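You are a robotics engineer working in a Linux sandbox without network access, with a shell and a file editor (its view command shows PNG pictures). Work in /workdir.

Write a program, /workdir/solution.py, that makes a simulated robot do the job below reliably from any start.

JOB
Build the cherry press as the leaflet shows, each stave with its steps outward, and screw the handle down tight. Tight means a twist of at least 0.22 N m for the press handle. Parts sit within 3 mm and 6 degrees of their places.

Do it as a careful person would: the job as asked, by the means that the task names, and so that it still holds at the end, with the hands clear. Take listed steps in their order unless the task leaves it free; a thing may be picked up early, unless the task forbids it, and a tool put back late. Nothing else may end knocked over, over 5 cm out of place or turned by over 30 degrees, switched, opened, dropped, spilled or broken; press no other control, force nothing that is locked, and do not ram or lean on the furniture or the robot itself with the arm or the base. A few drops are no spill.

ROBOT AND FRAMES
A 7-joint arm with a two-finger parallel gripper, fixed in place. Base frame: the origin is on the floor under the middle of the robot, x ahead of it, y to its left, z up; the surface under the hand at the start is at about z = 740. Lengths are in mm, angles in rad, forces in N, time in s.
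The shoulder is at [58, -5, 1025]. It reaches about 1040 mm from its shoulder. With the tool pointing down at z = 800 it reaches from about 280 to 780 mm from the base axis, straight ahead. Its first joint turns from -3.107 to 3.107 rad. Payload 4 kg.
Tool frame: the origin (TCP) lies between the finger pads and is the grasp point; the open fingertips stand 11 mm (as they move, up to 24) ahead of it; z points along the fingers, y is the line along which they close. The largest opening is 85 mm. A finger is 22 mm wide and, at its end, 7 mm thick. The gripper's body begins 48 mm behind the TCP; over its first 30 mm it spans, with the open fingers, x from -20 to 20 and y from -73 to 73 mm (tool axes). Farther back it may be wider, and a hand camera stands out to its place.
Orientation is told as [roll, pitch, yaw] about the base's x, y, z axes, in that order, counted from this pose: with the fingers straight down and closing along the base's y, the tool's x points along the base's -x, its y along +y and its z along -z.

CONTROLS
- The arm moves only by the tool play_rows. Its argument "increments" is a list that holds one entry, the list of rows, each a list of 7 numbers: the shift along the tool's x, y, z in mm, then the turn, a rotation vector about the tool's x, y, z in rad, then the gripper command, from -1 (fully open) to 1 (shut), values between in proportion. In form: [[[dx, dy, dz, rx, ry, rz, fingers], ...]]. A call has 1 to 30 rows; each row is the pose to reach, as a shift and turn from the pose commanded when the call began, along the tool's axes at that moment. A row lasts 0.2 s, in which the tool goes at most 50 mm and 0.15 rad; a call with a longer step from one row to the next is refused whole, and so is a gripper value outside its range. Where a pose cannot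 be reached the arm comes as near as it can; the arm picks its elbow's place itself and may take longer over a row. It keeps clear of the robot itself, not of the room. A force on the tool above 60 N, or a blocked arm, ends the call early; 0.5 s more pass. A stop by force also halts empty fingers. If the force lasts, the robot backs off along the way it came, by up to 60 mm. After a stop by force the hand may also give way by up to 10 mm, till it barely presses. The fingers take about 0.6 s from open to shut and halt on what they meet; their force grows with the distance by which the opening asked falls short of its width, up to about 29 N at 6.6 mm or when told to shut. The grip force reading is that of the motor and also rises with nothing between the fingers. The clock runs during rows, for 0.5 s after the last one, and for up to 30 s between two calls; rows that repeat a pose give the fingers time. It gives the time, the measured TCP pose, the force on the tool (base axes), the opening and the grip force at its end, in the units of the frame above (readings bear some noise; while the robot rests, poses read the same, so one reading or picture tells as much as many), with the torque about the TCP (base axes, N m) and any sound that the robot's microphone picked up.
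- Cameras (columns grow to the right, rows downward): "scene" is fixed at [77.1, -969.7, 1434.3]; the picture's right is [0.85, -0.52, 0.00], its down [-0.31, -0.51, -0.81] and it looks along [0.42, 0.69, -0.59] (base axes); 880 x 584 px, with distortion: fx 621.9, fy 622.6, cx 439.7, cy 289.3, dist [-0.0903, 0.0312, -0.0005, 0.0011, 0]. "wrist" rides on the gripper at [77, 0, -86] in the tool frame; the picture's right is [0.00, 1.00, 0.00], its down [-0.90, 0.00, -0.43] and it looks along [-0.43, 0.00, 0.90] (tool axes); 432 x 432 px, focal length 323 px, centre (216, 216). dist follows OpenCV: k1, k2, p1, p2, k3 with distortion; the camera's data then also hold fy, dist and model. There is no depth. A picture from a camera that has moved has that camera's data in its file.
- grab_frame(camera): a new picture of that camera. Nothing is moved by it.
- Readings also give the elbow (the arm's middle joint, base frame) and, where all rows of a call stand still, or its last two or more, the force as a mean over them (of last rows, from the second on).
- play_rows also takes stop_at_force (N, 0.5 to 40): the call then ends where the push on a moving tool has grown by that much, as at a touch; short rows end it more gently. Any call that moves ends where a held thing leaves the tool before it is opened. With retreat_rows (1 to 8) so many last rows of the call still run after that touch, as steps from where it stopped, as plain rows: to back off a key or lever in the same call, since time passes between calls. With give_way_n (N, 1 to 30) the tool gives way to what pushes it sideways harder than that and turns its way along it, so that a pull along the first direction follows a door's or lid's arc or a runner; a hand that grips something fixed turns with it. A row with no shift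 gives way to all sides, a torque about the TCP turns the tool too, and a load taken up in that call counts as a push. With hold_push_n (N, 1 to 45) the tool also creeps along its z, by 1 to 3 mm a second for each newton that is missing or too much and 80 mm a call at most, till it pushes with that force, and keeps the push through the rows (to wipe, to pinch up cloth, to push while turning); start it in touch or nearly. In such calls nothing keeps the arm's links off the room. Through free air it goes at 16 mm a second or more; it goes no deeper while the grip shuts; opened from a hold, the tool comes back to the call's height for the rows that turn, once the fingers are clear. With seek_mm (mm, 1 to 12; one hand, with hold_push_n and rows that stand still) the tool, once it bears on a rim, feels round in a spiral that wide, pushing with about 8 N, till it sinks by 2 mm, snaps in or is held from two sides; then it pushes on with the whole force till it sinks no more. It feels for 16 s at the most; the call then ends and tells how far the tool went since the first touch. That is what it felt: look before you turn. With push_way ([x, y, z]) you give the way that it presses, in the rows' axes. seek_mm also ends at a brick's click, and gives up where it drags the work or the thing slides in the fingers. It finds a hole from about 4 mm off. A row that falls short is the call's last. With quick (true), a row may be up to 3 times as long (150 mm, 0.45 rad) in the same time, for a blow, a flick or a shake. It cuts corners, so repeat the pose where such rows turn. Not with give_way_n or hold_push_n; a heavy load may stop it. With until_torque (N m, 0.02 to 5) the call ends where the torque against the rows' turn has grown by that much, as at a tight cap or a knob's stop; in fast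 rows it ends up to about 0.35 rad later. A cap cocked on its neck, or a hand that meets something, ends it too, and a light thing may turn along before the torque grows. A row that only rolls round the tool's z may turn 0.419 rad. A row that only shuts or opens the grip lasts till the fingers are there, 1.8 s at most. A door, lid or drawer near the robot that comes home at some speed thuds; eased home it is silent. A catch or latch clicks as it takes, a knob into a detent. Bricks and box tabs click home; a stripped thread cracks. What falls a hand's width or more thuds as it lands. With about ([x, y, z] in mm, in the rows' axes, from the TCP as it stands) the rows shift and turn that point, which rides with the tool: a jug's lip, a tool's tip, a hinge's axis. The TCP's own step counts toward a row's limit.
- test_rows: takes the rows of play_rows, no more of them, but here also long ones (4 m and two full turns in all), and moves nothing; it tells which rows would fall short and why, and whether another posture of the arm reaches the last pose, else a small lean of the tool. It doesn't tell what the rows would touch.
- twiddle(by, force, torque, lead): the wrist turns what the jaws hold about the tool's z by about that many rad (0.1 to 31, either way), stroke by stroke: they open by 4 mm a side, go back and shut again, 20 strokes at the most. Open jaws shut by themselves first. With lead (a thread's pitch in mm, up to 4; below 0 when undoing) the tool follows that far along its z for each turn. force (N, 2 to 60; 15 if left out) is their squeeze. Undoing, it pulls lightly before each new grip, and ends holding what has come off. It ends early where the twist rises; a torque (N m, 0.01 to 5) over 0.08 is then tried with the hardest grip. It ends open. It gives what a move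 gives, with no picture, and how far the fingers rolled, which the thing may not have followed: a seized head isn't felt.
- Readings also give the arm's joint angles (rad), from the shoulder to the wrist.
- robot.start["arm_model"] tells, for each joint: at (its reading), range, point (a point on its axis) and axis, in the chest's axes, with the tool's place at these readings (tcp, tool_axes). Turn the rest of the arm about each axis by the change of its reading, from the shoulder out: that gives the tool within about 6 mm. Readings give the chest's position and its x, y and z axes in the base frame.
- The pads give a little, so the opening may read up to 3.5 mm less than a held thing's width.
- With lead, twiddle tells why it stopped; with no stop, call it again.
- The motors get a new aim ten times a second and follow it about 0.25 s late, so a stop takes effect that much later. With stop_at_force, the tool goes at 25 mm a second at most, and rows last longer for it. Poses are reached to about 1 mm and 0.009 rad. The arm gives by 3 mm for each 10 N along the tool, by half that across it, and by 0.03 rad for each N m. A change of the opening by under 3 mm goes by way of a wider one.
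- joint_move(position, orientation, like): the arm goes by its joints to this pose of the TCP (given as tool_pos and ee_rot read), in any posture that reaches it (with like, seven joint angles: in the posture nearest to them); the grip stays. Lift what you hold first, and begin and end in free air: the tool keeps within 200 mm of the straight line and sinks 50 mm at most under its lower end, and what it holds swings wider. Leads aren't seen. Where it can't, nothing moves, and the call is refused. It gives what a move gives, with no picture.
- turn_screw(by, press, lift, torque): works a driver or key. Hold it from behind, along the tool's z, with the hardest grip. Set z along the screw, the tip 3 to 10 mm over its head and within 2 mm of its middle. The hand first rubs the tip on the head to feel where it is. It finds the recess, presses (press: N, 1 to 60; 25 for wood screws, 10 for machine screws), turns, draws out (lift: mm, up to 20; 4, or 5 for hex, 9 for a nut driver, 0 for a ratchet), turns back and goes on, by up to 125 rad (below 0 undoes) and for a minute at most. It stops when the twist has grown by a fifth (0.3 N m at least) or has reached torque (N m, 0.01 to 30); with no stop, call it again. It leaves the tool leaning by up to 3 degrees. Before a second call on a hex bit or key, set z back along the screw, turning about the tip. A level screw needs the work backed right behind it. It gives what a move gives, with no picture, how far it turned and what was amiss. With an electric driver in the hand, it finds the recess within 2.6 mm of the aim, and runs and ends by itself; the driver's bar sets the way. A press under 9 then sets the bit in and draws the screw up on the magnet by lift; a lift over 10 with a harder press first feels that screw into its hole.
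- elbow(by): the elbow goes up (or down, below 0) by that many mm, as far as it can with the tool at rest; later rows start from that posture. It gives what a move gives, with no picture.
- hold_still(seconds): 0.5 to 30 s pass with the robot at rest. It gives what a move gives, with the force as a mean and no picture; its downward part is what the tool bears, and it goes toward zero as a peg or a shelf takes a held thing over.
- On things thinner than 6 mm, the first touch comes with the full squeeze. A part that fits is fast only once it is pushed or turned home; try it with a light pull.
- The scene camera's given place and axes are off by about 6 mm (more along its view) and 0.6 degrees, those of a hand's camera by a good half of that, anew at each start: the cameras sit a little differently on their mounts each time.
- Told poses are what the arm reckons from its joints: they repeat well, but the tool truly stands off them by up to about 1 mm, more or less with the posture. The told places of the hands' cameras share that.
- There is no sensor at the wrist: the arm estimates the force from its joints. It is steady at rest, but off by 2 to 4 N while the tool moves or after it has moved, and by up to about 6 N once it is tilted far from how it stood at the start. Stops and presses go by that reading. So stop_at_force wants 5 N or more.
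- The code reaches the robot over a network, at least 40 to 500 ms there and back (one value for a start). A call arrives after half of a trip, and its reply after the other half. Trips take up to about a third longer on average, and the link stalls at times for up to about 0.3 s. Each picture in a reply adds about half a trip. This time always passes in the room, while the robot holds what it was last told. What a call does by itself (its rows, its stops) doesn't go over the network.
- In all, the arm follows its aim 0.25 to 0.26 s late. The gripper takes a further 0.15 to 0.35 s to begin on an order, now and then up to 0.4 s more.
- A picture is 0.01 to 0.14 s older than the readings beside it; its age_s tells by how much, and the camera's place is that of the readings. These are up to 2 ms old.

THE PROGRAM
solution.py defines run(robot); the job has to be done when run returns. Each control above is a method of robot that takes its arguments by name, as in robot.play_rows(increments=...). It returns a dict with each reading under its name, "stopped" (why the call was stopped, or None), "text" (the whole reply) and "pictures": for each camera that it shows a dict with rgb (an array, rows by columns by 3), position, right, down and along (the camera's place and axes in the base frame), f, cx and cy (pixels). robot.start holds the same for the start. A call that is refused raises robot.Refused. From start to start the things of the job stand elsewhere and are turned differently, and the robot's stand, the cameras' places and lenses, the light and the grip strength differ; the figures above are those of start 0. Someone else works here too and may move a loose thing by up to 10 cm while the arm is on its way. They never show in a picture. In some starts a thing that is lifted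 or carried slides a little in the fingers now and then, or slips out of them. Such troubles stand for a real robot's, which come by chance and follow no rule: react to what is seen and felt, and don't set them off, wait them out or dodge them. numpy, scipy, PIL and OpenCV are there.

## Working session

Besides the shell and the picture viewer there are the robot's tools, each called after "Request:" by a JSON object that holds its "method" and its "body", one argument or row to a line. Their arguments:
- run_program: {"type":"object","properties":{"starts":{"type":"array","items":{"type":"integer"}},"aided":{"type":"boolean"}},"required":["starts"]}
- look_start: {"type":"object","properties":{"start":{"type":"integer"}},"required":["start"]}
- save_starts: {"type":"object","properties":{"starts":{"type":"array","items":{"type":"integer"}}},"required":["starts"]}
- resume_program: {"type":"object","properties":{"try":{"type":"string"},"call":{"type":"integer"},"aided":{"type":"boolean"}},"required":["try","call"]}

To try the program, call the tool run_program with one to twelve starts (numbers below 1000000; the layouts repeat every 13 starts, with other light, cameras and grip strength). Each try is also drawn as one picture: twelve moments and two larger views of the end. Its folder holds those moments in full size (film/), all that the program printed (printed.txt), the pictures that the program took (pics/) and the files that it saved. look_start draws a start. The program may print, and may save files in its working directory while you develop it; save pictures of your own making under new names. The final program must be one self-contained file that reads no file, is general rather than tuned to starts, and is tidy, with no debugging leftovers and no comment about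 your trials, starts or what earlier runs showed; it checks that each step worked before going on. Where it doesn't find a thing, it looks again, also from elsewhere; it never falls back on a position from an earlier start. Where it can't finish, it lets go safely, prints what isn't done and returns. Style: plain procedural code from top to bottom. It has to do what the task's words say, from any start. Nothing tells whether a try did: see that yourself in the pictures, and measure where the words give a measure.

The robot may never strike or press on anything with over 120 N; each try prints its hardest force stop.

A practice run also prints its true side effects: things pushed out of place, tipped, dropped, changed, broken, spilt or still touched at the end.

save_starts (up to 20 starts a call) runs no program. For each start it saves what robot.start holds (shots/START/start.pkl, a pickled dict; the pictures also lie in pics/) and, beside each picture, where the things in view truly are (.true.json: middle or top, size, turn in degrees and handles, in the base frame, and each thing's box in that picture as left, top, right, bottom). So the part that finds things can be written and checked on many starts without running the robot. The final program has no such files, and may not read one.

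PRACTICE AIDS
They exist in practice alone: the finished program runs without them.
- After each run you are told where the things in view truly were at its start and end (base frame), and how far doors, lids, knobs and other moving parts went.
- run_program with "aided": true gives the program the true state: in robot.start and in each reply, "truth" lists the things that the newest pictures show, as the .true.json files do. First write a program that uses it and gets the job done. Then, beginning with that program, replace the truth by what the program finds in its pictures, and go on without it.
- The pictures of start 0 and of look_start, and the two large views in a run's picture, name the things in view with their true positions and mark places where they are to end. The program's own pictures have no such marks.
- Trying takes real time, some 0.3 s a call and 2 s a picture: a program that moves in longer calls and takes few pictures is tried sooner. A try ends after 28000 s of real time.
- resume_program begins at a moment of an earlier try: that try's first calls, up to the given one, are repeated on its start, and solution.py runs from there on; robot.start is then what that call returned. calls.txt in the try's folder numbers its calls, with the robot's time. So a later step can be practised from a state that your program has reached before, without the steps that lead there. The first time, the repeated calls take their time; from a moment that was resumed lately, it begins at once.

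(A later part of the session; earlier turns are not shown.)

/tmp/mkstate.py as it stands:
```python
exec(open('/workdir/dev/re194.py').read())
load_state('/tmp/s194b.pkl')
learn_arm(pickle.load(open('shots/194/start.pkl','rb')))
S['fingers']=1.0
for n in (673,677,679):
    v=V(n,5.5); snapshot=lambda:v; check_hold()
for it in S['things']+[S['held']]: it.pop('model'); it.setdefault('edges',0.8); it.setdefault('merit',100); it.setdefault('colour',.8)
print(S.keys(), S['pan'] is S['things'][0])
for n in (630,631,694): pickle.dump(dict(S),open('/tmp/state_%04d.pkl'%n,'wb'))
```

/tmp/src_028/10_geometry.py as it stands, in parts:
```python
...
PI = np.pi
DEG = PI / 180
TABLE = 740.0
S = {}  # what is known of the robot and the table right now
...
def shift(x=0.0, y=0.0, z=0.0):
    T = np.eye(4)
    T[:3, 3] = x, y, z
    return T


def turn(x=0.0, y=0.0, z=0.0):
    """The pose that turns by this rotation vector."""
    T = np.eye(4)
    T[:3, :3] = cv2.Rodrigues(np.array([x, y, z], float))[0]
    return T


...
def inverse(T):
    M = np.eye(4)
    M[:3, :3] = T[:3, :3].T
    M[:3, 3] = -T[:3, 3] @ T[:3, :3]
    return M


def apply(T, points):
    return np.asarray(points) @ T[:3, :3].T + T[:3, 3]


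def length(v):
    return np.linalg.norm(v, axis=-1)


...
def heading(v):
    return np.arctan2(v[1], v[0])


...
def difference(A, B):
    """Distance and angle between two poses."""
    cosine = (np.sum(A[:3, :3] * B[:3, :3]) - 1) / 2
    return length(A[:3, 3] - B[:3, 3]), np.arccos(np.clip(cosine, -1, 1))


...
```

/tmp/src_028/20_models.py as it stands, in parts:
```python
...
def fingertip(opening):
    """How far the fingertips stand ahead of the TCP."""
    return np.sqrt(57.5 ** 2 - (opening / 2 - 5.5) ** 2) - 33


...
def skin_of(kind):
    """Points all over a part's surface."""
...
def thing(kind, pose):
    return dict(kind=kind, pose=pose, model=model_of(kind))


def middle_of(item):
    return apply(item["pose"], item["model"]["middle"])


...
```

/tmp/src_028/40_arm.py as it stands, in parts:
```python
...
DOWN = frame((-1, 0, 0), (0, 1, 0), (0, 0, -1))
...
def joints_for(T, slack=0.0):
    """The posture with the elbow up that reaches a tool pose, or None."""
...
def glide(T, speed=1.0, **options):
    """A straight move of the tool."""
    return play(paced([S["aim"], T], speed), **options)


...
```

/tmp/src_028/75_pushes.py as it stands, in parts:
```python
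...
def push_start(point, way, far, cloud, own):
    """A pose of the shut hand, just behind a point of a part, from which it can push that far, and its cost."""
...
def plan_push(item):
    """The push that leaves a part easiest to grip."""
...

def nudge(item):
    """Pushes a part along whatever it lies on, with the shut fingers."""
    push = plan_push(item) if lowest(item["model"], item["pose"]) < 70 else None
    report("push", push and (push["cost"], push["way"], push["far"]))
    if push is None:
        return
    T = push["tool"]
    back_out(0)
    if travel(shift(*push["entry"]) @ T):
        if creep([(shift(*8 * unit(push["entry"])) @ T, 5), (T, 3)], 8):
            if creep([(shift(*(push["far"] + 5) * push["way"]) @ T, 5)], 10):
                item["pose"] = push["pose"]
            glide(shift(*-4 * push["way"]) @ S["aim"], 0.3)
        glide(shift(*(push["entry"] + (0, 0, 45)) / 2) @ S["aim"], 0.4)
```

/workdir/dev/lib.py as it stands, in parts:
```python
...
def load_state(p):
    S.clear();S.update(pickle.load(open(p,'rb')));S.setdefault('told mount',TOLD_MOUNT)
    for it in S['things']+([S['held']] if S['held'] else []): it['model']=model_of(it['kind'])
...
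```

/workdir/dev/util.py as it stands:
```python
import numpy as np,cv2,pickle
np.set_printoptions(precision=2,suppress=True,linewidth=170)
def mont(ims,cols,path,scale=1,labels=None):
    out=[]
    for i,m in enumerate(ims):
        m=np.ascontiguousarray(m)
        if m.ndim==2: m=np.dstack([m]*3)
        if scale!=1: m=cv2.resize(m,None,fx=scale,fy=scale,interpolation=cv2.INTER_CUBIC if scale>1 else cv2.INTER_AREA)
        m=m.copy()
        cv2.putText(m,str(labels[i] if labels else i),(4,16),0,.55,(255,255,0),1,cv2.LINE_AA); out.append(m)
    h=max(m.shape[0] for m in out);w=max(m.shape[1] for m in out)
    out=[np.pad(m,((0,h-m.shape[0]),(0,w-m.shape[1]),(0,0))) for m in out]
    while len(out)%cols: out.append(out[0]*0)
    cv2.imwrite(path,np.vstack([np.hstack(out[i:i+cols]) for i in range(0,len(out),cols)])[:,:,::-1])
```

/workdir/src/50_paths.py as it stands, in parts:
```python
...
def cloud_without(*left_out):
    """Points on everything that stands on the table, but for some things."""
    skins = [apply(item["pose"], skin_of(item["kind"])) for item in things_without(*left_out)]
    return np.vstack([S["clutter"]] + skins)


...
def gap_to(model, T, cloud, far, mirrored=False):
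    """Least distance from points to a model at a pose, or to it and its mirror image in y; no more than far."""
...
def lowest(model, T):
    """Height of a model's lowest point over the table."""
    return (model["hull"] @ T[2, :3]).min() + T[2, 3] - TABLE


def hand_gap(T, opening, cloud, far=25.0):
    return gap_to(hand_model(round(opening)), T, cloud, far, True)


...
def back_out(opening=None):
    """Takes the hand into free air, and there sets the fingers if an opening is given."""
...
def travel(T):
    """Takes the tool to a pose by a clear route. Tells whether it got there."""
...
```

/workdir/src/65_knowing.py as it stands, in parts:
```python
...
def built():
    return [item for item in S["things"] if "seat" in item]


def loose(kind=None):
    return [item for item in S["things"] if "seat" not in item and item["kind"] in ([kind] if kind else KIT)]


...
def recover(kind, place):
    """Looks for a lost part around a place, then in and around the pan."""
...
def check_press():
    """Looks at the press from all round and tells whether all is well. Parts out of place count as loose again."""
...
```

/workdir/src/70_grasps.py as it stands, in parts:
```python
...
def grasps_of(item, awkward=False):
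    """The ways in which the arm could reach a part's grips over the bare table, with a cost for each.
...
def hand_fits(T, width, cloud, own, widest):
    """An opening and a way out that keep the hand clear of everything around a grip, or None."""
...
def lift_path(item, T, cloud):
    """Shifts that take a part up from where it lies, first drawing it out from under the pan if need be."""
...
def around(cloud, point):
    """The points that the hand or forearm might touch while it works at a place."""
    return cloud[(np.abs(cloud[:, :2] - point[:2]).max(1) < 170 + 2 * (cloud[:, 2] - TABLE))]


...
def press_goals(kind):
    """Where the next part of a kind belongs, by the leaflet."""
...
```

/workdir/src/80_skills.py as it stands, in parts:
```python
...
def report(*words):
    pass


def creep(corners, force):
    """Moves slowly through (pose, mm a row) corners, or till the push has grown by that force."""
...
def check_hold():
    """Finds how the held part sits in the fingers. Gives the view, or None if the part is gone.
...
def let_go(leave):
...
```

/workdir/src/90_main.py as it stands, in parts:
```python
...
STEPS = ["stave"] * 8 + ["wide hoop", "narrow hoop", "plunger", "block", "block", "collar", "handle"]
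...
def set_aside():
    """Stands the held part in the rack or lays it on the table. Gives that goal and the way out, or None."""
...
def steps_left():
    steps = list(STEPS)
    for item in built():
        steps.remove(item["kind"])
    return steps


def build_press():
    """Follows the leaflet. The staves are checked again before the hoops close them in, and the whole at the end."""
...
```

```bash
cd /workdir; cat src/80*.py; cat dev/lib.py; ls runs/034_start194 | head -50
```

```text
# ---------------------------------------------------------------- handling parts

# Heights over its place at which a part is checked on its way down, and by how much it may be too high there.
# A hoop that catches would tilt in the fingers unfelt; once past the last ledge it slides home by itself.
STOPS = {"wide hoop": [(37, 5), (0.5, 15)], "narrow hoop": [(20, 5), (0.5, 15)], "stave": [(-5, 6.5)],
         "handle": [(-1.5, 2.5)]}


def report(*words):
    pass


def creep(corners, force):
    """Moves slowly through (pose, mm a row) corners, or till the push has grown by that force."""
    poses = [S["aim"]]
    for T, step in corners:
        gap, angle = difference(poses[-1], T)
        poses += between(poses[-1], T, int(max(gap / step, angle / 0.05)) + 1)
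    return play(poses[1:], stop_at_force=force)


def refit(item, view, firmness):
    """A copy of a thing, fitted to one more view."""
    others = things_without(item) + ([S["held"]] if S["held"] and S["held"] is not item else [])
    fresh = thing(item["kind"], item["pose"])
    fit([fresh], [view], (7, 4, 2.5, 2), firmness, others)
    return judge(fresh, [view], others)


def squared_up(hold):
    """The nearest hold that has the gripped faces flat on both pads."""
    across = (hold @ S["way"]["axes"])[:3, 1]
    if S["way"]["flat"]:
        hold = about((0, 0, 15), turn(*np.cross(across * np.sign(across[1]), [0, 1, 0]))) @ hold
    return shift(y=-(hold @ S["way"]["axes"])[1, 3]) @ hold


def still_held():
    if S["held"] and S["opening"] < max(1.5, 0.45 * S["way"]["width"]):
        print(f"The {S['held']['kind']} slipped out of the fingers.")
        S["held"] = None
    return S["held"] is not None


def pad_axes(tool):
    """Axes between the pads, in those of the tool, with z downhill on the pads."""
    return shift(z=fingertip(S["opening"]) - 6) @ turn(y=np.arctan2(-tool[2, 0], -tool[2, 2]))


def moved_in_hand(tool, move):
    """The held part's pose after a move in the pads' axes."""
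    return tool @ pad_axes(tool) @ move @ inverse(pad_axes(tool)) @ S["as gripped"]


def wide_swings(view):
    """Of all the swings that the held part may have made on the pads, the few that suit a view best."""
    def promise(move):
        guess = judge(thing(S["held"]["kind"], moved_in_hand(view["pose"], move)), [view], S["things"])
        return guess["edges"] + guess["colour"]
    moves = [shift(z=far) @ turn(y=angle) for far in (0, 7) for angle in np.arange(-1.6, 1.6, 0.05)]
    return sorted(moves, key=promise)[-6:]


def fit_hold(view, moves, slide, swing, twist=0.004):
    """The best fit of the held part from guesses that move it in the fingers.

    It may slide downhill, swing on the pads and twist between them by so much.
    """
    item, view, tool, pads, fits = S["held"], view | {"in shadow": True}, view["pose"], pad_axes(view["pose"]), []
    aside = 0.5 + slide * min(1, length(tool[2, :3] - S["first up"]) + 3 * twist)
    twist = twist if S["way"]["flat"] else max(twist, swing)
    for move in moves:
        item["pose"] = moved_in_hand(tool, move)
        pivot = (tool @ pads)[:3, 3] - middle_of(item)
        firmness = leeway((aside, 0.3 + 10 * twist, slide), (twist, swing, twist), tool @ pads, pivot)
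        fits.append(refit(item, view, firmness))
    return max(fits, key=lambda each: each["merit"])


def fits_better(other, best, margin):
    """Tells whether a fit is good in itself and better than another by a clear margin."""
    good = other["merit"] > 20 and other["edges"] > 0.45 or other["kind"].endswith("hoop") and other["edges"] > 0.75
    return good and other["edges"] > best["edges"] + margin and other["merit"] > best["merit"] + 220 * margin


def check_hold():
    """Finds how the held part sits in the fingers. Gives the view, or None if the part is gone.

    One picture tells little about depth, so a slide or a swing counts only where it fits clearly better.
    """
    if not still_held():
        return None
    item, view = S["held"], snapshot()
    slides = [shift(z=far) for far in (4, 10, 17, 25, -5)] + [shift(x=6), shift(x=-6)]
    swings = [shift(z=far) @ turn(y=angle) for far in (0, 7) for angle in (0, 0.12, -0.12, 0.3, -0.3)]
    swings += [turn(y=side * angle) for side in (1, -1) for angle in (0.05, 0.085, 0.17, 0.23)]
    twists = [shift(z=far) @ turn(*angle * axis) for far in (4, 16) for angle in (0.25, -0.25) for axis in np.eye(3)]
    best = firm = fit_hold(view, [np.eye(4)], 0.5, 0.008)
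    for moves, freedom, tried_below, margin in ((slides[:1], (6, 0.008), 1, 0.025), (swings[:1], (0.7, 0.2), 1, 0.05),
                                                (slides[1:], (6, 0.008), 0.7, 0.08), (swings[1:], (3, 0.2), 0.6, 0.15),
                                                (twists, (6, 0.3, 0.3), 0.5, 0.15), (None, (6, 0.3, 0.3), 0.4, 0.35)):
        if best["edges"] < tried_below:
            other = fit_hold(view, moves or wide_swings(view), *freedom)
            if fits_better(other, best, margin):
                report("slid", freedom, margin, best["edges"], other["edges"], best["merit"], other["merit"])
                best = other
    report("hold", best["edges"], apply(inverse(view["pose"]), middle_of(best)) - apply(S["in hand"], item["model"]["middle"]), rotation_vector(inverse(view["pose"]) @ best["pose"] @ inverse(S["in hand"])) / DEG, S["opening"])
    item.update(best, unsure=best["edges"] < 0.4 and support(best, [view], S["things"])[1] > 60)
    S["in hand"] = inverse(view["pose"]) @ best["pose"]
    if best is not firm:
        S["as gripped"] = S["in hand"]
    return view


def snug_up(pose, way):
    """Sets the open pads deep on a hoop's lug and right against its wall, where they best keep it from swinging.

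    Gives the hoop's pose after that slight push.
    """
    axes = pose @ way["axes"]
    tips = apply(inverse(axes) @ S["aim"], [(side, 0, fingertip(way["width"])) for side in (-11, 11)])
    gap, inward = tips[:, 0].min() - way["face"][:, 0].min(), -axes[:3, 0]
    creep([(shift(*1.8 * inward) @ shift(z=-1.3) @ S["aim"], 1.5)], 8)
    return shift(*max(0, 1.3 - gap) * inward) @ pose


def pick(item, grasp):
    """Takes up a part, unless it is no longer where it was. Tells whether it is held."""
    T, way, width = grasp["tool"], grasp["entry"]["way"], grasp["way"]["width"]
    back_out(grasp["entry"]["opening"])
    if not travel(shift(*way) @ T):
        item.setdefault("missed", []).append(T)
        return False
    fresh = refit(item, snapshot(), leeway((2, 2, 0.05), (1e-3, 1e-3, 0.03)))
    offset = middle_of(fresh) - middle_of(item)
    report("pregrasp", fresh["edges"], fresh["colour"], offset)
    if fresh["edges"] < 0.42 or length(offset) > 4:
        return False
    T = shift(*offset) @ T
    if creep([(shift(*8 * unit(way)) @ T, 5), (T, 3)], 8):
        pose = T @ grasp["hold"]
        if grasp["way"]["name"] == "lug":
            pose = snug_up(pose, grasp["way"])
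        set_fingers(0)
        if width - 4.5 < S["opening"] < width + 2.5 and S["opening"] > 1.5:
            forget(item)
            S.update({"held": item, "way": grasp["way"], "first up": T[2, :3], "found again": []})
            S["in hand"] = S["as gripped"] = squared_up(inverse(S["tool"]) @ pose)
            play(paced([S["aim"]] + [shift(*step) @ S["aim"] for step in grasp["lift"]], 0.3))
            return check_hold() is not None
        report("bad grip", S["opening"], width)
        set_fingers(max(grasp["entry"]["opening"], S["opening"] + 6))
    item.setdefault("missed", []).append(T)
    glide(shift(*way) @ T, 0.5)
    return False


def plan_delivery(goals):
    """The best of some goals for the part as it is held now, and the hand's way out from there."""
    cloud, here = cloud_without(), posture_now()
    costs = [delivery_cost(S["way"], S["in hand"], target, here) for target in goals]
    options = [(cost + target.get("later", 3), cost, target) for cost, target in zip(costs, goals) if cost is not None]
    best = 99, None, None
    for outlook, cost, target in sorted(options, key=lambda option: option[0]):
        leave = outlook < best[0] and check_delivery(S["held"]["kind"], S["way"], S["in hand"], target, cloud)
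        if leave and cost + leave["cost"] < best[0]:
            best = cost + leave["cost"], target, leave
    return best[1:]


def let_go(leave):
    item = S["held"]
    play([S["tool"]])
    item["pose"] = S["tool"] @ S["in hand"]
    set_fingers(leave["opening"])
    S["things"].append(item)
    S["held"] = None
    glide(shift(*leave["way"]) @ S["aim"], 0.4)


def sight_goal(target, view):
    """A goal's pose as this view shows it, which makes up for the arm's own error; None if its fixture has moved."""
    fixture = target["fixture"]
    if fixture is None:
        return target["pose"]
    seen = refit(fixture, view, leeway((0.8, 0.8, 1.5), (0.003, 0.003, 0.01)))
    pose = seen["pose"] @ target["seat"]
    report("fixture", seen["edges"], pose[:3, 3] - target["pose"][:3, 3], rotation_vector(pose @ inverse(target["pose"])) / DEG)
    if seen["edges"] < (0.55 if fixture is S["pan"] else 0.7) or length((pose - target["pose"])[:2, 3]) > 3:
        return None if support(fixture, [view], S["things"])[1] > 80 else target["pose"]
    return pose


def hover_over(target):
    """Brings the held part over a goal, looking at both before going in close. Gives the goal's pose as seen there."""
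    hold = S["in hand"]
    T = shift(z=target["drop"] + 25) @ target["pose"] @ inverse(hold)
    outside = free_air(T, cloud_without())
    if outside is None or not travel(outside):
        return None
    for stop in [T] if outside is T else [outside, T]:
        view = (stop is outside or glide(T, 0.45)) and check_hold()
        gap, angle = difference(inverse(hold), inverse(S["in hand"]))
        if not view or gap > 4 or angle > 3 * DEG or S["held"]["unsure"] and target["fixture"]:
            return None
        pose = sight_goal(target, view)
        if pose is None and relocate(target["fixture"]):
            return None
    return target["pose"] if pose is None else pose


def let_down(pose, drop):
    """Lets the held part down into a pose. Tells whether it is seen to be there."""
    item, stops = S["held"], STOPS.get(S["held"]["kind"], [(-5, 4)])
    if not item["unsure"]:
        glide(shift(z=drop + 6) @ pose @ inverse(S["in hand"]), 0.4)
    for height, allowed in stops if drop else [(-25 if item["unsure"] else -4, stops[0][1])]:
        T = pose @ inverse(S["in hand"])
        corners = [(shift(z=drop - 5) @ T, 2.5), (shift(z=height + 8) @ T, 5)] if drop > max(0, height + 19) else []
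        creep(corners + [(shift(z=height) @ T, 2.5)], 9)
        report("down", height, S["tool"][:3, 3] - T[:3, 3], S["reply"]["force"], S["reply"]["moment"])
        if check_hold() is None:
            return False
        above = (apply(item["pose"], item["model"]["hull"]) - apply(pose, item["model"]["hull"]))[:, 2].max()
        report("above", above - max(height, 0))
        if above > max(height, 0) + allowed and (drop or not item["unsure"]):
            report("high", above)
            return False
        drop = height
    return True


def deliver(goals):
    """Brings the held part to the best of some goals, still holding it. Gives that goal and the way out, or None."""
    offsets = [(0, 0), (0, 0), (2, 0), (-2, 0), (0, 1.5), (0, -1.5)]  # along the camera's sight and across it
    for _ in range(9):
        if not offsets or not still_held():
            break
        goals = [dict(target, pose=target["fixture"]["pose"] @ target["seat"]) if target["fixture"] else target
                 for target in goals if not (target["fixture"] and S["held"]["unsure"])]
        target, leave = plan_delivery(goals)
        if target is None:
            break
        before = S["aim"]
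        pose = hover_over(target)
        if pose is not None:
            above, offset = S["tool"][2, 3], turn(z=heading(S["tool"][:, 1]) - PI / 2)[:3, :2] @ offsets.pop(0)
            if let_down(shift(*offset) @ pose, target["drop"]):
                return target, leave
            glide(shift(z=max(5, above - S["tool"][2, 3])) @ S["tool"], 0.3)
            if target["fixture"] and check_hold():
                if len(offsets) == 5:
                    relocate(target["fixture"])
                if S["held"]["kind"].endswith("hoop") and not check_press():
                    break
        if S["aim"] is before or pose is not None and not target["fixture"]:
            goals = [other for other in goals if other is not target]
    return None, None


# ---------------------------------------------------------------- screwing the handle down

def twist_now():
    return S["reply"]["moment"][2] - np.median(S["idle twists"])


def turn_handle(handle):
    """One stroke with the gripped handle. Tells whether the twist has risen to tight."""
    axis, angle = S["pan"]["pose"][:3, 3], np.clip(joints_now()[5] + 2, 1.2, 4.5)
    step = 0.13 if handle["pose"][2, 3] > TABLE + HANDLE_FOOT + 3 else 0.07
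    angles = np.linspace(0, angle, int(angle / step) + 2)[1:]
    free = play([shift(z=-a * LEAD) @ about(axis, turn(z=-a)) @ S["aim"] for a in angles], until_torque=0.5)
    report("turn", free, S["tool"][:3, 3] - axis, S["reply"]["force"], twist_now(), S["opening"])
    for _ in range(0 if free and twist_now() < 0.4 else 16):
        play([about(axis, turn(z=-0.035)) @ S["aim"]] * 3)
        report("twist", twist_now(), S["opening"])
        if twist_now() > TWIST:
            return True
    return False


def handle_grip(handle):
    """The tool pose that holds the handle on the spindle by its hub, with the wrist turned back."""
    T = shift(*S["pan"]["pose"][:2, 3], handle["pose"][2, 3] + 33) @ turn(z=heading(handle["pose"][:, 0])) @ DOWN
    q = joints_for(T, 0.02)
    return T if q is not None and q[5] > -0.16 else T @ turn(z=PI)


def sight_handle(handle):
    """Brings the open hand over the handle on the spindle, and finds its turn and height. Tells whether it is there."""
    T = shift(z=34) @ handle_grip(handle)
    if difference(T, S["aim"])[0] < 10:
        angle = (-rotation_vector(inverse(S["aim"]) @ T)[2] + 1) % (2 * PI) - 1
        play([S["aim"] @ turn(z=-a) for a in np.linspace(0, angle, int(abs(angle) / 0.36) + 2)])
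    elif not (back_out(52) and travel(T)):
        return False
    S["idle twists"].append(S["reply"]["moment"][2])
    view, firmness = snapshot(), leeway((0.5, 0.5, 3), (1e-3, 1e-3, 0.2))
    seen = refit(handle, view, firmness)
    if seen["edges"] < GOOD["handle"]:
        guesses = [handle["pose"] @ turn(z=angle * DEG) for angle in range(0, 180, 9)]
        seen = best_fit("handle", guesses, [view], things_without(handle), firmness)
    report("handle", seen, seen["pose"][:3, 3] - S["pan"]["pose"][:3, 3], difference(seen["pose"], handle["pose"])[1] / DEG)
    handle.update(seen, seat=inverse(S["pan"]["pose"]) @ seen["pose"])
    return seen["edges"] > 0.45


def screw_down(handle):
    """Turns the handle on the spindle by half turns till it is seen to be down and felt to be tight."""
    S["idle twists"], felt = [S["reply"]["moment"][2]], False
    for _ in range(22):
        if S["held"]:
            felt = turn_handle(handle)
            let_go(dict(opening=52, way=(0, 0, 34)))
        if not sight_handle(handle):
            handle.pop("seat", None)
            return False
        if felt and handle["pose"][2, 3] < TABLE + HANDLE_FOOT + 2.5:
            return True
        T = handle_grip(handle)
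        if creep([(shift(z=26) @ T, 5), (T, 5)], 10):
            set_fingers(0)
            forget(handle)
            S.update({"held": handle, "in hand": inverse(T) @ handle["pose"]})
        else:
            glide(shift(z=34) @ T, 0.5)
    if S["held"]:
        let_go(dict(opening=52, way=(0, 0, 34)))
    return False

import glob,time,json,os,sys
exec(open('/workdir/dev/util.py').read())
for _f in sorted(glob.glob('/workdir/src/*.py')): exec(compile(open(_f).read(),_f,'exec'))
TOLD_MOUNT=frame(*CAMERA_AXES,(77,0,-86.1));S['mount']=S['told mount']=TOLD_MOUNT.copy()
exec(open('/workdir/dev/draw.py').read())
S['scene mount']=np.eye(4)
def load_run(d):
    global VIEWS
    VIEWS={v['n']:v for v in pickle.load(open(d+'/views.pkl','rb'))}
def load_state(p):
    S.clear();S.update(pickle.load(open(p,'rb')));S.setdefault('told mount',TOLD_MOUNT)
    for it in S['things']+([S['held']] if S['held'] else []): it['model']=model_of(it['kind'])
def get_view(n):
    r=VIEWS[n];p=dict(r['meta'],rgb=cv2.imdecode(np.frombuffer(r['png'],np.uint8),1))
    if r['gain'] is not None: S['hand gain']=r['gain']
    S['mount']=r['mount']
    v=make_view(p,r['opening'] if r['cam']=='wrist' else None)
    v['things']=[dict(t,model=model_of(t['kind'])) for t in r['things']];v['truth']=r['truth']
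    v['held']=r['held'] and dict(r['held'],model=model_of(r['held']['kind']),pose=v['pose']@r['hold'])
    return v
calls.pkl
calls.txt
film
film.png
log.txt
pics
printed.txt
solution.py
state_0844.pkl
state_0865.pkl
state_0874.pkl
state_0882.pkl
state_0889.pkl
state_0897.pkl
state_0904.pkl
state_0912.pkl
state_0920.pkl
state_0928.pkl
state_0934.pkl
state_0942.pkl
state_0952.pkl
state_0960.pkl
state_0969.pkl
state_0977.pkl
state_0984.pkl
state_0992.pkl
state_0999.pkl
state_1007.pkl
state_1014.pkl
state_1056.pkl
state_1071.pkl
views.pkl
```

```bash
cd /workdir; cat > /tmp/lean.py <<'E'
exec(open('/workdir/dev/lib.py').read())
load_state('runs/034_start194/state_0897.pkl')
pan=S['pan']
for it in S['things']:
    if it['kind']=='stave':
        P=inverse(pan['pose'])@it['pose']
        print('seat' in it, P[:3,3].round(1), P[:3,2].round(2), round(it.get('edges',0),2), it.get('failures'))
for it in loose('stave'):
    cloud=cloud_without(it)
    t=time.time()
    gs=grasps_of(it)
    near=around(cloud,middle_of(it))
    import collections
    c=collections.Counter()
    for g in gs:
        T,width=g['tool'],g['way']['width']
        beside = np.abs(apply(inverse(T), near)) - (11, width / 2 + 3, fingertip(width))
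        spare = length(np.maximum(beside, 0)).min(initial=99)
        entry = spare > 1.5 and hand_fits(T, width, near, apply(it["pose"], skin_of(it["kind"])), 20)
        lift = entry and lift_path(it,T,near)
        c[(g['way']['name'],spare>1.5,bool(entry),bool(lift))]+=1
    print(c, gap_to(it['model'],it['pose'],near,5), [gap_to(it['model'],shift(z=z)@it['pose'],near,5) for z in (5,11,22,33,45)])
E
python3 /tmp/lean.py; grep -n "def stave\|stave" src/20_models.py; sed -n 1,110p src/20_models.py
```

```text
True [ 0. 48. 51.] [-0.  0.  1.] 0.8 None
True [-33.9  33.9  51. ] [-0.  0.  1.] 0.8 None
True [-48.  -0.  51.] [-0.  0.  1.] 0.8 None
True [ -0. -48.  51.] [-0.  0.  1.] 0.8 None
True [ 33.9 -33.9  51. ] [-0.  0.  1.] 0.8 None
False [48.  0. 51.] [-0.  0.  1.] 0.26 None
True [33.9 33.9 51. ] [-0.  0.  1.] 0.8 None
False [-35.7 -35.4  50.9] [0.15 0.15 0.98] 0.52 4
Counter({('width', np.True_, False, False): 140, ('top', np.True_, False, False): 17, ('middle', np.False_, False, False): 8, ('top', np.True_, True, True): 8, ('top', np.False_, False, False): 8, ('middle', np.True_, False, False): 6}) 0.19999981 [np.float32(0.4981575), np.float32(2.1876926), 5, 5, 5]
Counter({('width', np.True_, False, False): 108, ('top', np.True_, False, False): 40, ('middle', np.False_, False, False): 24, ('top', np.False_, False, False): 14, ('middle', np.True_, False, False): 12}) -0.08899212 [np.float32(-0.8254967), np.float32(2.707066), np.float32(4.6952705), np.float32(4.719158), np.float32(4.7525463)]
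7:BASKET = 48.0  # from the spindle's axis to the back of a stave
30:def stave_section(thickness, z):
36:def stave_shape():
40:    return [piece(OAK, tenon)] + [piece(OAK, np.vstack([stave_section(*s) for s in level])) for level in levels]
85:SHAPES = {"stave": stave_shape, "pan": pan_shape, "rack": rack_shape, "plunger": plunger_shape,

# ---------------------------------------------------------------- solid models

GREEN, OAK, WALNUT, RED = (130, 150, 118), (152, 106, 60), (88, 58, 48), (128, 40, 38)
PALE, BLACK, STEEL, BRASS = (172, 165, 155), (45, 46, 44), (135, 138, 135), (175, 140, 50)
LIGHT_RED = (165, 70, 65)
BASKET = 48.0  # from the spindle's axis to the back of a stave
SPINDLE_TOP = 208.0
RACK_SLOTS = list(itertools.product((-55, 55), (-75, -25, 25, 75)))


def box(x0, x1, y0, y1, z0, z1):
    return np.array(list(itertools.product((x0, x1), (y0, y1), (z0, z1))), float)


def lathe(profile, sides=32):
    """Corners of a round body with this (radius, height) outline."""
    a = np.arange(sides) * 2 * PI / sides
    return np.vstack([np.c_[r * np.cos(a), r * np.sin(a), np.full(sides, z)] for r, z in profile])


def cylinder(radius, z0, z1, sides=32):
    return lathe([(radius, z0), (radius, z1)], sides)


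def piece(colour, solid, *holes):
    return colour, [solid, *holes]


def stave_section(thickness, z):
    x = np.linspace(-17, 17, 7)
    front = np.sqrt((BASKET + thickness) ** 2 - x ** 2) - BASKET
    return np.c_[np.r_[x, -17, 17], np.r_[front, 0.25, 0.25], np.full(9, z)]


def stave_shape():
    """x runs across it, y from its flat back to its steps, z from the tenon's tip to its top."""
    tenon = np.vstack([box(-12, 12, 4, 14, 3, 11), box(-10, 10, 6, 12, 0, 5)])
    levels = [[(17.7, 11), (17.7, 31)], [(14, 31), (14, 76)], [(10, 76), (10, 102.5), (7.5, 107)]]
    return [piece(OAK, tenon)] + [piece(OAK, np.vstack([stave_section(*s) for s in level])) for level in levels]


def pan_shape():
    """The origin is on the table under the spindle; the spout points along -y."""
    gutter = box(-10.6, 10.6, -121, -80, 50, 67)
    pieces = [piece(RED, lathe([(89.2, 43), (94, 66)], 48), lathe([(85.1, 50), (89, 66)], 48), gutter),
              piece(RED, box(-14, 14, -121, -86, 45.5, 64), gutter),
              piece(STEEL, lathe([(5.9, 50), (5.9, 205), (4.4, SPINDLE_TOP)], 20))]
    for k in range(8):
        T = turn(z=k * PI / 4) @ shift(y=57)
        pieces.append(piece(LIGHT_RED, apply(T, box(-16.1, 16.1, -8.8, 8.8, 50, 61.8)),
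                            apply(T, box(-12.5, 12.5, -5.55, 5.55, 50, 61.8))))
    for k in (1, 3, 5, 7):
        T = turn(z=k * PI / 4)
        pieces.append(piece(BLACK, apply(T @ shift(y=98), cylinder(14.5, 0, 5, 16))))
        pieces.append(piece(RED, apply(T, np.vstack([box(-8, 8, 89, 106, 4, 5), box(-8, 8, 66, 85, 43, 44)]))))
    return pieces


def rack_shape():
    slots = [box(-12.7, 12.7, -5.7, 5.7, 6, 17.8) + (x, y, 0) for x, y in RACK_SLOTS]
    return [piece(PALE, box(-85, 85, -105, 105, 0, 17.8), *slots)]


def hoop_shape(colour, radius):
    lugs = [piece(colour, box(radius - 1, radius + 24, -3.4, 3.4, 0, 15.6) * (side, 1, 1)) for side in (-1, 1)]
    return [piece(colour, cylinder(radius, 0, 16, 64), cylinder(radius - 3.3, 0, 16, 64))] + lugs


def plunger_shape():
    return [piece(OAK, cylinder(46, 0, 16, 48), cylinder(6.5, 0, 16, 20)),
            piece(OAK, cylinder(19, 16, 100), cylinder(6.5, 16, 100, 20))]


def handle_shape():
    bar = shift(z=24.3) @ turn(y=PI / 2)
    ball = lathe([(8 * np.sin(a), 8 * np.cos(a)) for a in np.linspace(0.2, PI - 0.2, 9)], 18)
    pieces = [piece(RED, cylinder(15, 0, 32), cylinder(6.2, 0, 32, 20))]
    for side in (-1, 1):
        pieces.append(piece(RED, apply(bar, cylinder(4.8, side * 14, side * 50, 18))))
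        pieces.append(piece(RED, ball + (side * 56, 0, 24.3)))
    return pieces


SHAPES = {"stave": stave_shape, "pan": pan_shape, "rack": rack_shape, "plunger": plunger_shape,
          "handle": handle_shape,
          "wide hoop": lambda: hoop_shape(BLACK, 66.5),
          "narrow hoop": lambda: hoop_shape(STEEL, 62.5),
          "block": lambda: [piece(WALNUT, box(-42, 42, -18, 18, 0, 16), cylinder(7, 0, 16, 20))],
          "collar": lambda: [piece(BRASS, cylinder(17, 0, 12), cylinder(7.5, 0, 12, 20))]}
SHINY = ("narrow hoop", "collar")


def fingertip(opening):
    """How far the fingertips stand ahead of the TCP."""
    return np.sqrt(57.5 ** 2 - (opening / 2 - 5.5) ** 2) - 33


def finger_bodies(opening):
    """Pad, finger, knuckle, inner link and outer links on the tool's +y side."""
    half, tip = opening / 2, fingertip(opening)
    swing = 0.8 * (1 - opening / 85) - 0.13
    y, z = 30.6 + 31.8 * np.cos(swing), -83.5 + 31.8 * np.sin(swing)
    inner = box(-1, 1, half + 2, half + 14, tip - 50, tip - 38)
    outer = box(-1, 1, half + 20, half + 31, tip - 56, tip - 46)
    knuckle = np.vstack([inner, outer]) * (14, 1, 1)
    return [box(-11, 11, half, half + 7.5, tip - 37.5, tip),
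            np.vstack([box(-7.5, 7.5, half + 5, half + y, tip - 40, tip - z) for y, z in ((11.3, 6.5), (13.3, 11))]),
            np.vstack([box(-8, 8, half + 5, half + 11, tip - 40, tip - 18), knuckle]),
            np.vstack([inner * (20, 1, 1), box(-20, 20, 7, 21, -85, -71)]),
```

```bash
cd /workdir; python3 - <<'E'
p='src/75_pushes.py';s=open(p).read()
s=s.replace('''def nudge(item):
    """Pushes a part along whatever it lies on, with the shut fingers."""
    push = plan_push(item) if lowest(item["model"], item["pose"]) < 70 else None
''','''def plan_righting(item):
    """The push behind its top that tips back a stave which leans inward in its socket; None for any other part."""
    seats = [target["pose"] for target in press_goals("stave") if difference(target["pose"], item["pose"])[0] < 7]
    if item["kind"] != "stave" or not seats or difference(seats[0], item["pose"])[1] > 20 * DEG:
        return None
    skin, outward, cloud = skin_of("stave"), seats[0][:3, 1], around(cloud_without(item), middle_of(item))
    for x in (0, 11, -11, 19, -19):
        start = push_start(apply(item["pose"], (x, 3, 103)), outward, 14, cloud, apply(item["pose"], skin[skin[:, 2] > 96]))
        if start:
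            return dict(start, way=outward, far=14, pose=seats[0])
    return None


def nudge(item):
    """Pushes a part upright or along whatever it lies on, with the shut fingers."""
    push = plan_righting(item) or plan_push(item) if lowest(item["model"], item["pose"]) < 70 else None
''')
open(p,'w').write(s)
E
cat > /tmp/lean.py <<'E'
exec(open('/workdir/dev/lib.py').read())
load_state('runs/034_start194/state_0897.pkl')
pan=S['pan']
it=loose('stave')[1]
rel=inverse(pan['pose']@turn(z=3*PI/4))@it['pose']
print(rel.round(2))
base=[t for t in S['things'] if t['kind']!='stave']
P0=pan['pose'].copy()
for name,P in (('194',P0),('a',shift(496,275,TABLE)),('b',shift(578,-176,TABLE)@turn(z=-.8)),('c',shift(506,-39,TABLE)@turn(z=-.4))):
  pan['pose']=P
  for k in range(8):
    S['things']=[pan]+[dict(thing('stave',pan['pose']@turn(z=j*PI/4)@shift(0,48,51)),seat=turn(z=j*PI/4)@shift(0,48,51)) for j in range(8) if j!=k]
    it=thing('stave',pan['pose']@turn(z=k*PI/4)@rel);S['things'].append(it)
    t=time.time();p=plan_righting(it)
    if p:
        tip=apply(inverse(it['pose'])@p['tool'],(0,0,fingertip(0)))
        own=apply(it['pose'],skin_of('stave'))
        print(name,k,round(p['cost'],2),tip.round(1),[round(float(hand_gap(shift(*d*p['way'])@p['tool'],0,own,20)),1) for d in (0,5,10,15)],round(time.time()-t,1))
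    else: print(name,k,None)
E
python3 /tmp/lean.py
```

```text
[[ 1.    0.01 -0.    0.25]
 [-0.01  0.98 -0.21 50.27]
 [-0.    0.21  0.98 50.9 ]
 [ 0.    0.    0.    1.  ]]
194 0 None
194 1 0.41 [-18.7 -22.6 112.4] [6.3, 3.7, 1.2, -1.4] 0.1
194 2 0.41 [-18.7 -22.6 112.4] [6.3, 3.7, 1.2, -1.4] 0.1
194 3 0.41 [ 19.3 -22.6 112.5] [6.8, 3.6, 1.5, -1.1] 0.1
194 4 0.41 [ 19.3 -22.6 112.5] [6.7, 3.6, 1.5, -1.1] 0.1
194 5 0.16 [ 19.3 -16.2 109. ] [3.5, 1.7, -1.1, -2.5] 0.1
194 6 0.41 [ 19.3 -22.6 112.5] [6.7, 3.6, 1.5, -1.2] 0.1
194 7 None
a 0 0.41 [-18.7 -22.6 112.4] [6.3, 3.7, 1.2, -1.4] 0.1
a 1 0.41 [ 19.3 -22.6 112.5] [6.7, 3.6, 1.5, -1.1] 0.1
a 2 0.41 [ 19.3 -22.6 112.5] [6.7, 3.6, 1.5, -1.1] 0.1
a 3 0.41 [ 19.3 -22.6 112.5] [6.7, 3.6, 1.5, -1.1] 0.1
a 4 0.41 [ 19.3 -22.6 112.5] [6.7, 3.6, 1.5, -1.1] 0.1
a 5 0.41 [ 19.3 -22.6 112.5] [6.7, 3.6, 1.5, -1.1] 0.1
a 6 0.41 [ 19.3 -22.6 112.5] [6.7, 3.6, 1.5, -1.1] 0.1
a 7 0.41 [-18.7 -22.6 112.4] [6.3, 3.7, 1.2, -1.4] 0.1
b 0 0.41 [-18.7 -22.6 112.4] [6.3, 3.7, 1.2, -1.4] 0.1
b 1 0.41 [ 19.3 -22.6 112.5] [6.7, 3.6, 1.5, -1.1] 0.1
b 2 0.41 [ 19.3 -22.6 112.5] [6.7, 3.6, 1.5, -1.1] 0.1
b 3 0.77 [ 19.3 -22.2 114.2] [6.2, 3.3, 1.4, -1.1] 0.1
b 4 0.41 [ 19.3 -22.6 112.5] [6.7, 3.6, 1.5, -1.1] 0.1
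b 5 0.41 [ 19.3 -22.6 112.5] [6.7, 3.6, 1.5, -1.1] 0.1
b 6 0.41 [ 19.3 -22.6 112.5] [6.7, 3.6, 1.5, -1.1] 0.1
b 7 0.41 [-18.7 -22.6 112.4] [6.3, 3.7, 1.2, -1.4] 0.1
c 0 0.41 [ 19.3 -22.6 112.5] [6.7, 3.6, 1.5, -1.1] 0.1
c 1 0.41 [ 19.3 -22.6 112.5] [6.7, 3.6, 1.5, -1.1] 0.1
c 2 0.41 [ 19.3 -22.6 112.5] [6.7, 3.6, 1.5, -1.1] 0.1
c 3 0.16 [ 19.3 -23.  110.5] [6.8, 3.7, 0.5, -1.7] 0.1
c 4 0.41 [ 19.3 -22.6 112.5] [6.7, 3.6, 1.5, -1.1] 0.1
c 5 0.41 [ 19.3 -22.6 112.5] [6.7, 3.6, 1.5, -1.1] 0.1
c 6 0.41 [ 19.3 -22.6 112.5] [6.7, 3.6, 1.5, -1.1] 0.1
c 7 0.41 [-18.7 -22.6 112.4] [6.3, 3.7, 1.2, -1.4] 0.1
```

```bash
cd /workdir; python3 - <<'E'
p='src/75_pushes.py';s=open(p).read()
a=s.index('    skin, outward, cloud = skin_of("stave")');b=s.index('def nudge')
s=s[:a]+'''    skin, outward, cloud = skin_of("stave"), seats[0][:3, 1], around(cloud_without(item), middle_of(item))
    top = apply(item["pose"], skin[skin[:, 2] > 91])
    for x in (0, 11, -11, 15, -15, 19, -19, 22, -22):
        start = push_start(apply(item["pose"], (x, 3, 103)), outward, 19, cloud, top)
        if start:
            return dict(start, way=outward, far=19, pose=seats[0])
    return None


'''+s[b:]
open(p,'w').write(s)
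E
sed -i 's/(0,5,10,15)/(0,5,10,15,24)/' /tmp/lean.py; python3 /tmp/lean.py | head -22
cat > dev/t6.py <<'E'
CAP = 3000
def _aside(item):
    if S['held']:
        t, l = set_aside()
        if t: let_go(l); item['moved'] = True
    if all(item is not o for o in S['things']): recover(item['kind'], apply(S["tool"] @ S["in hand"], item["model"]["middle"]))
def _knock(k, sign):
    st = built()[k]; top = apply(st['pose'], (0, 5, 100)); out = st['pose'][:3, 1]
    back_out(0)
    for lean in (20, 30, 10):
        for spin in (PI, 0):
            T = shift(*top - sign * 17 * out) @ turn(z=heading(out)) @ turn(y=lean * DEG) @ turn(z=spin) @ DOWN @ shift(z=-fingertip(0))
            if joints_for(T) is not None and min(hand_gap(shift(*sign * f * out) @ T, 0, cloud_without(*built()), 9) for f in (0, 15, 30)) > 3 and travel(shift(z=25) @ T):
                creep([(T, 4)], 8); creep([(shift(*sign * 30 * out) @ T, 5)], 14); report('KNOCK', k, sign, S['reply']['force'], S['tool'][:3, 3] - T[:3, 3]); glide(shift(z=30) @ S['aim'], .4); return
def dev_main(robot):
    S['aim'] = S['tool']; check_hold(); _aside(S['held'])
    _knock(3, -1); _knock(6, -1); _knock(1, -1)
    back_out(50); report('PRESS', check_press())
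    del STEPS[10:]
    build_press(); back_out(50); print(steps_left())
E
python3 /tmp/mkstate.py; python3 dev/mk.py dev/t6.py /tmp/state_0631.pkl
```

```text
[[ 1.    0.01 -0.    0.25]
 [-0.01  0.98 -0.21 50.27]
 [-0.    0.21  0.98 50.9 ]
 [ 0.    0.    0.    1.  ]]
194 0 None
194 1 None
194 2 None
194 3 None
194 4 None
194 5 None
194 6 None
194 7 None
a 0 None
a 1 None
a 2 None
a 3 None
a 4 None
a 5 None
a 6 None
a 7 None
b 0 None
b 1 None
hold 0.81 [-0.55  0.13  0.5 ] [-0.07 -0.36  0.05] 5.5
hold 0.82 [-1.44 -0.13  1.97] [ 0.01 -1.2  -0.08] 5.5
hold 0.82 [-0.29  0.03  0.46] [-0.02 -0.19 -0.  ] 5.5
dict_keys(['fingers', 'held', 'tight', 'things', 'clutter', 'scene mount', 'reply', 'tool', 'opening', 'aim', 'shoulder', 'links', 'mount', 'told mount', 'scene gain', 'hand gain', 'outline', 'table middle', 'table half', 'pan', 'rack', 'way', 'first up', 'found again', 'in hand', 'as gripped']) True
```

```bash
cd /workdir; for c in "96 19" "94 14" "95 14" "93 14"; do set -- $c; sed -i -E "s/skin\[:, 2\] > [0-9]+\]/skin[:, 2] > $1]/; s/outward, [0-9]+, cloud, top/outward, $2, cloud, top/; s/far=[0-9]+, pose=seats/far=$2, pose=seats/" src/75_pushes.py; echo == $c; python3 /tmp/lean.py | tail -n +5 > /tmp/o; grep -c None /tmp/o; head -8 /tmp/o; done
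```

```text
== 96 19
32
194 0 None
194 1 None
194 2 None
194 3 None
194 4 None
194 5 None
194 6 None
194 7 None
== 94 14
1
194 0 None
194 1 0.41 [-18.7 -16.7 106.4] [5.3, 2.6, 0.5, -2.1, -3.5] 0.2
194 2 0.77 [-14.7 -22.5 112.9] [7.6, 3.7, -0.1, -3.0, -2.7] 0.1
194 3 0.77 [ 15.3 -22.4 113. ] [7.7, 3.9, -0.0, -3.0, -2.6] 0.1
194 4 0.77 [ 15.3 -22.4 113. ] [7.7, 3.8, -0.0, -3.0, -2.6] 0.1
194 5 0.77 [ 15.3 -22.4 113. ] [7.7, 3.8, -0.0, -3.0, -2.6] 0.1
194 6 0.77 [ 15.3 -22.5 113. ] [7.7, 3.8, -0.0, -3.0, -2.6] 0.1
194 7 0.16 [ 22.4 -23.6 107.7] [5.7, 3.2, 0.8, -0.5, -3.0] 0.2
== 95 14
1
194 0 None
194 1 0.41 [-18.7 -16.7 106.4] [5.3, 2.6, 0.5, -2.1, -3.5] 0.2
194 2 0.77 [-14.7 -22.5 112.9] [7.6, 3.7, -0.1, -3.0, -2.7] 0.1
194 3 0.77 [ 15.3 -22.4 113. ] [7.7, 3.9, -0.0, -3.0, -2.6] 0.1
194 4 0.77 [ 15.3 -22.4 113. ] [7.7, 3.8, -0.0, -3.0, -2.6] 0.1
194 5 0.77 [ 15.3 -22.4 113. ] [7.7, 3.8, -0.0, -3.0, -2.6] 0.1
194 6 0.77 [ 15.3 -22.5 113. ] [7.7, 3.8, -0.0, -3.0, -2.6] 0.1
194 7 0.16 [ 22.4 -23.6 107.7] [5.7, 3.2, 0.8, -0.5, -3.0] 0.2
== 93 14
1
194 0 None
194 1 0.41 [-18.7 -16.7 106.4] [5.3, 2.6, 0.5, -2.1, -3.5] 0.2
194 2 0.77 [-14.7 -22.5 112.9] [7.6, 3.7, -0.1, -3.0, -2.7] 0.1
194 3 0.77 [ 15.3 -22.4 113. ] [7.7, 3.9, -0.0, -3.0, -2.6] 0.1
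194 4 0.77 [ 15.3 -22.4 113. ] [7.7, 3.8, -0.0, -3.0, -2.6] 0.1
194 5 0.77 [ 15.3 -22.4 113. ] [7.7, 3.8, -0.0, -3.0, -2.6] 0.1
194 6 0.77 [ 15.3 -22.5 113. ] [7.7, 3.8, -0.0, -3.0, -2.6] 0.1
194 7 0.16 [ 22.4 -23.6 107.7] [5.7, 3.2, 0.8, -0.5, -3.0] 0.2
```

```bash
cd /workdir; sed -i -E "s/skin\[:, 2\] > [0-9]+\]/skin[:, 2] > 94]/" src/75_pushes.py; python3 dev/mk.py dev/t6.py /tmp/state_0631.pkl
```

```text
(no output)
```

Request:
{"method": "resume_program", "body": {
  "try": "029_start194",
  "call": 631,
  "aided": true
}}

```text
start 194: the program ran to its end; ended at 1564 s after 237 calls; force stops 0; side effects: none; picture: runs/035_start194/film.png
truly, at the start (base frame, mm): cherry press pan middle [549.0, 393.0, 844.0], turned -49.0 degrees; oak stave middle [341.0, 797.0, 749.0], turned 150.0 degrees; oak stave middle [229.0, 392.0, 749.0], turned -117.0 degrees; oak stave middle [419.0, 471.0, 749.0], turned 135.0 degrees; oak stave middle [169.0, 700.0, 756.0], turned -64.0 degrees; oak stave middle [517.0, 701.0, 749.0], turned 117.0 degrees; oak stave middle [128.0, 644.0, 749.0], turned 152.0 degrees; oak stave middle [154.0, 461.0, 749.0], turned -40.0 degrees; oak stave middle [448.0, 227.0, 749.0], turned 111.0 degrees; wide hoop middle [582.0, 126.0, 748.0], turned -49.0 degrees; narrow hoop middle [731.0, 233.0, 748.0], turned 138.0 degrees; pressing plunger middle [915.0, 93.0, 790.0], turned 158.0 degrees; spacer block middle [307.0, 393.0, 748.0], turned -52.0 degrees; spacer block middle [140.0, 521.0, 748.0], turned 68.0 degrees; thrust collar middle [348.0, 278.0, 746.0], turned 72.0 degrees; press handle middle [780.0, -17.0, 756.0], turned -152.0 degrees
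truly, at the end (base frame, mm): cherry press pan middle [549.0, 393.0, 844.0], turned -49.0 degrees; oak stave middle [523.0, 445.0, 845.0], turned 42.0 degrees; oak stave middle [557.0, 345.0, 845.0], turned 177.0 degrees; oak stave middle [504.0, 405.0, 844.0], turned 87.0 degrees; oak stave middle [518.0, 364.0, 845.0], turned 132.0 degrees; oak stave middle [616.0, 398.0, 845.0], turned -94.0 degrees; oak stave middle [563.0, 459.0, 845.0], turned -4.0 degrees; oak stave middle [603.0, 440.0, 845.0], turned -49.0 degrees; oak stave middle [598.0, 360.0, 844.0], turned -139.0 degrees; wide hoop middle [561.0, 402.0, 830.0], turned -49.0 degrees; narrow hoop middle [560.0, 402.0, 875.0], turned 131.0 degrees; pressing plunger middle [915.0, 93.0, 790.0], turned 158.0 degrees; spacer block middle [307.0, 393.0, 748.0], turned -52.0 degrees; spacer block middle [140.0, 521.0, 748.0], turned 68.0 degrees; thrust collar middle [348.0, 278.0, 746.0], turned 72.0 degrees; press handle middle [780.0, -17.0, 756.0], turned -152.0 degrees
[]
calls 868 real 273 cpu 66
```

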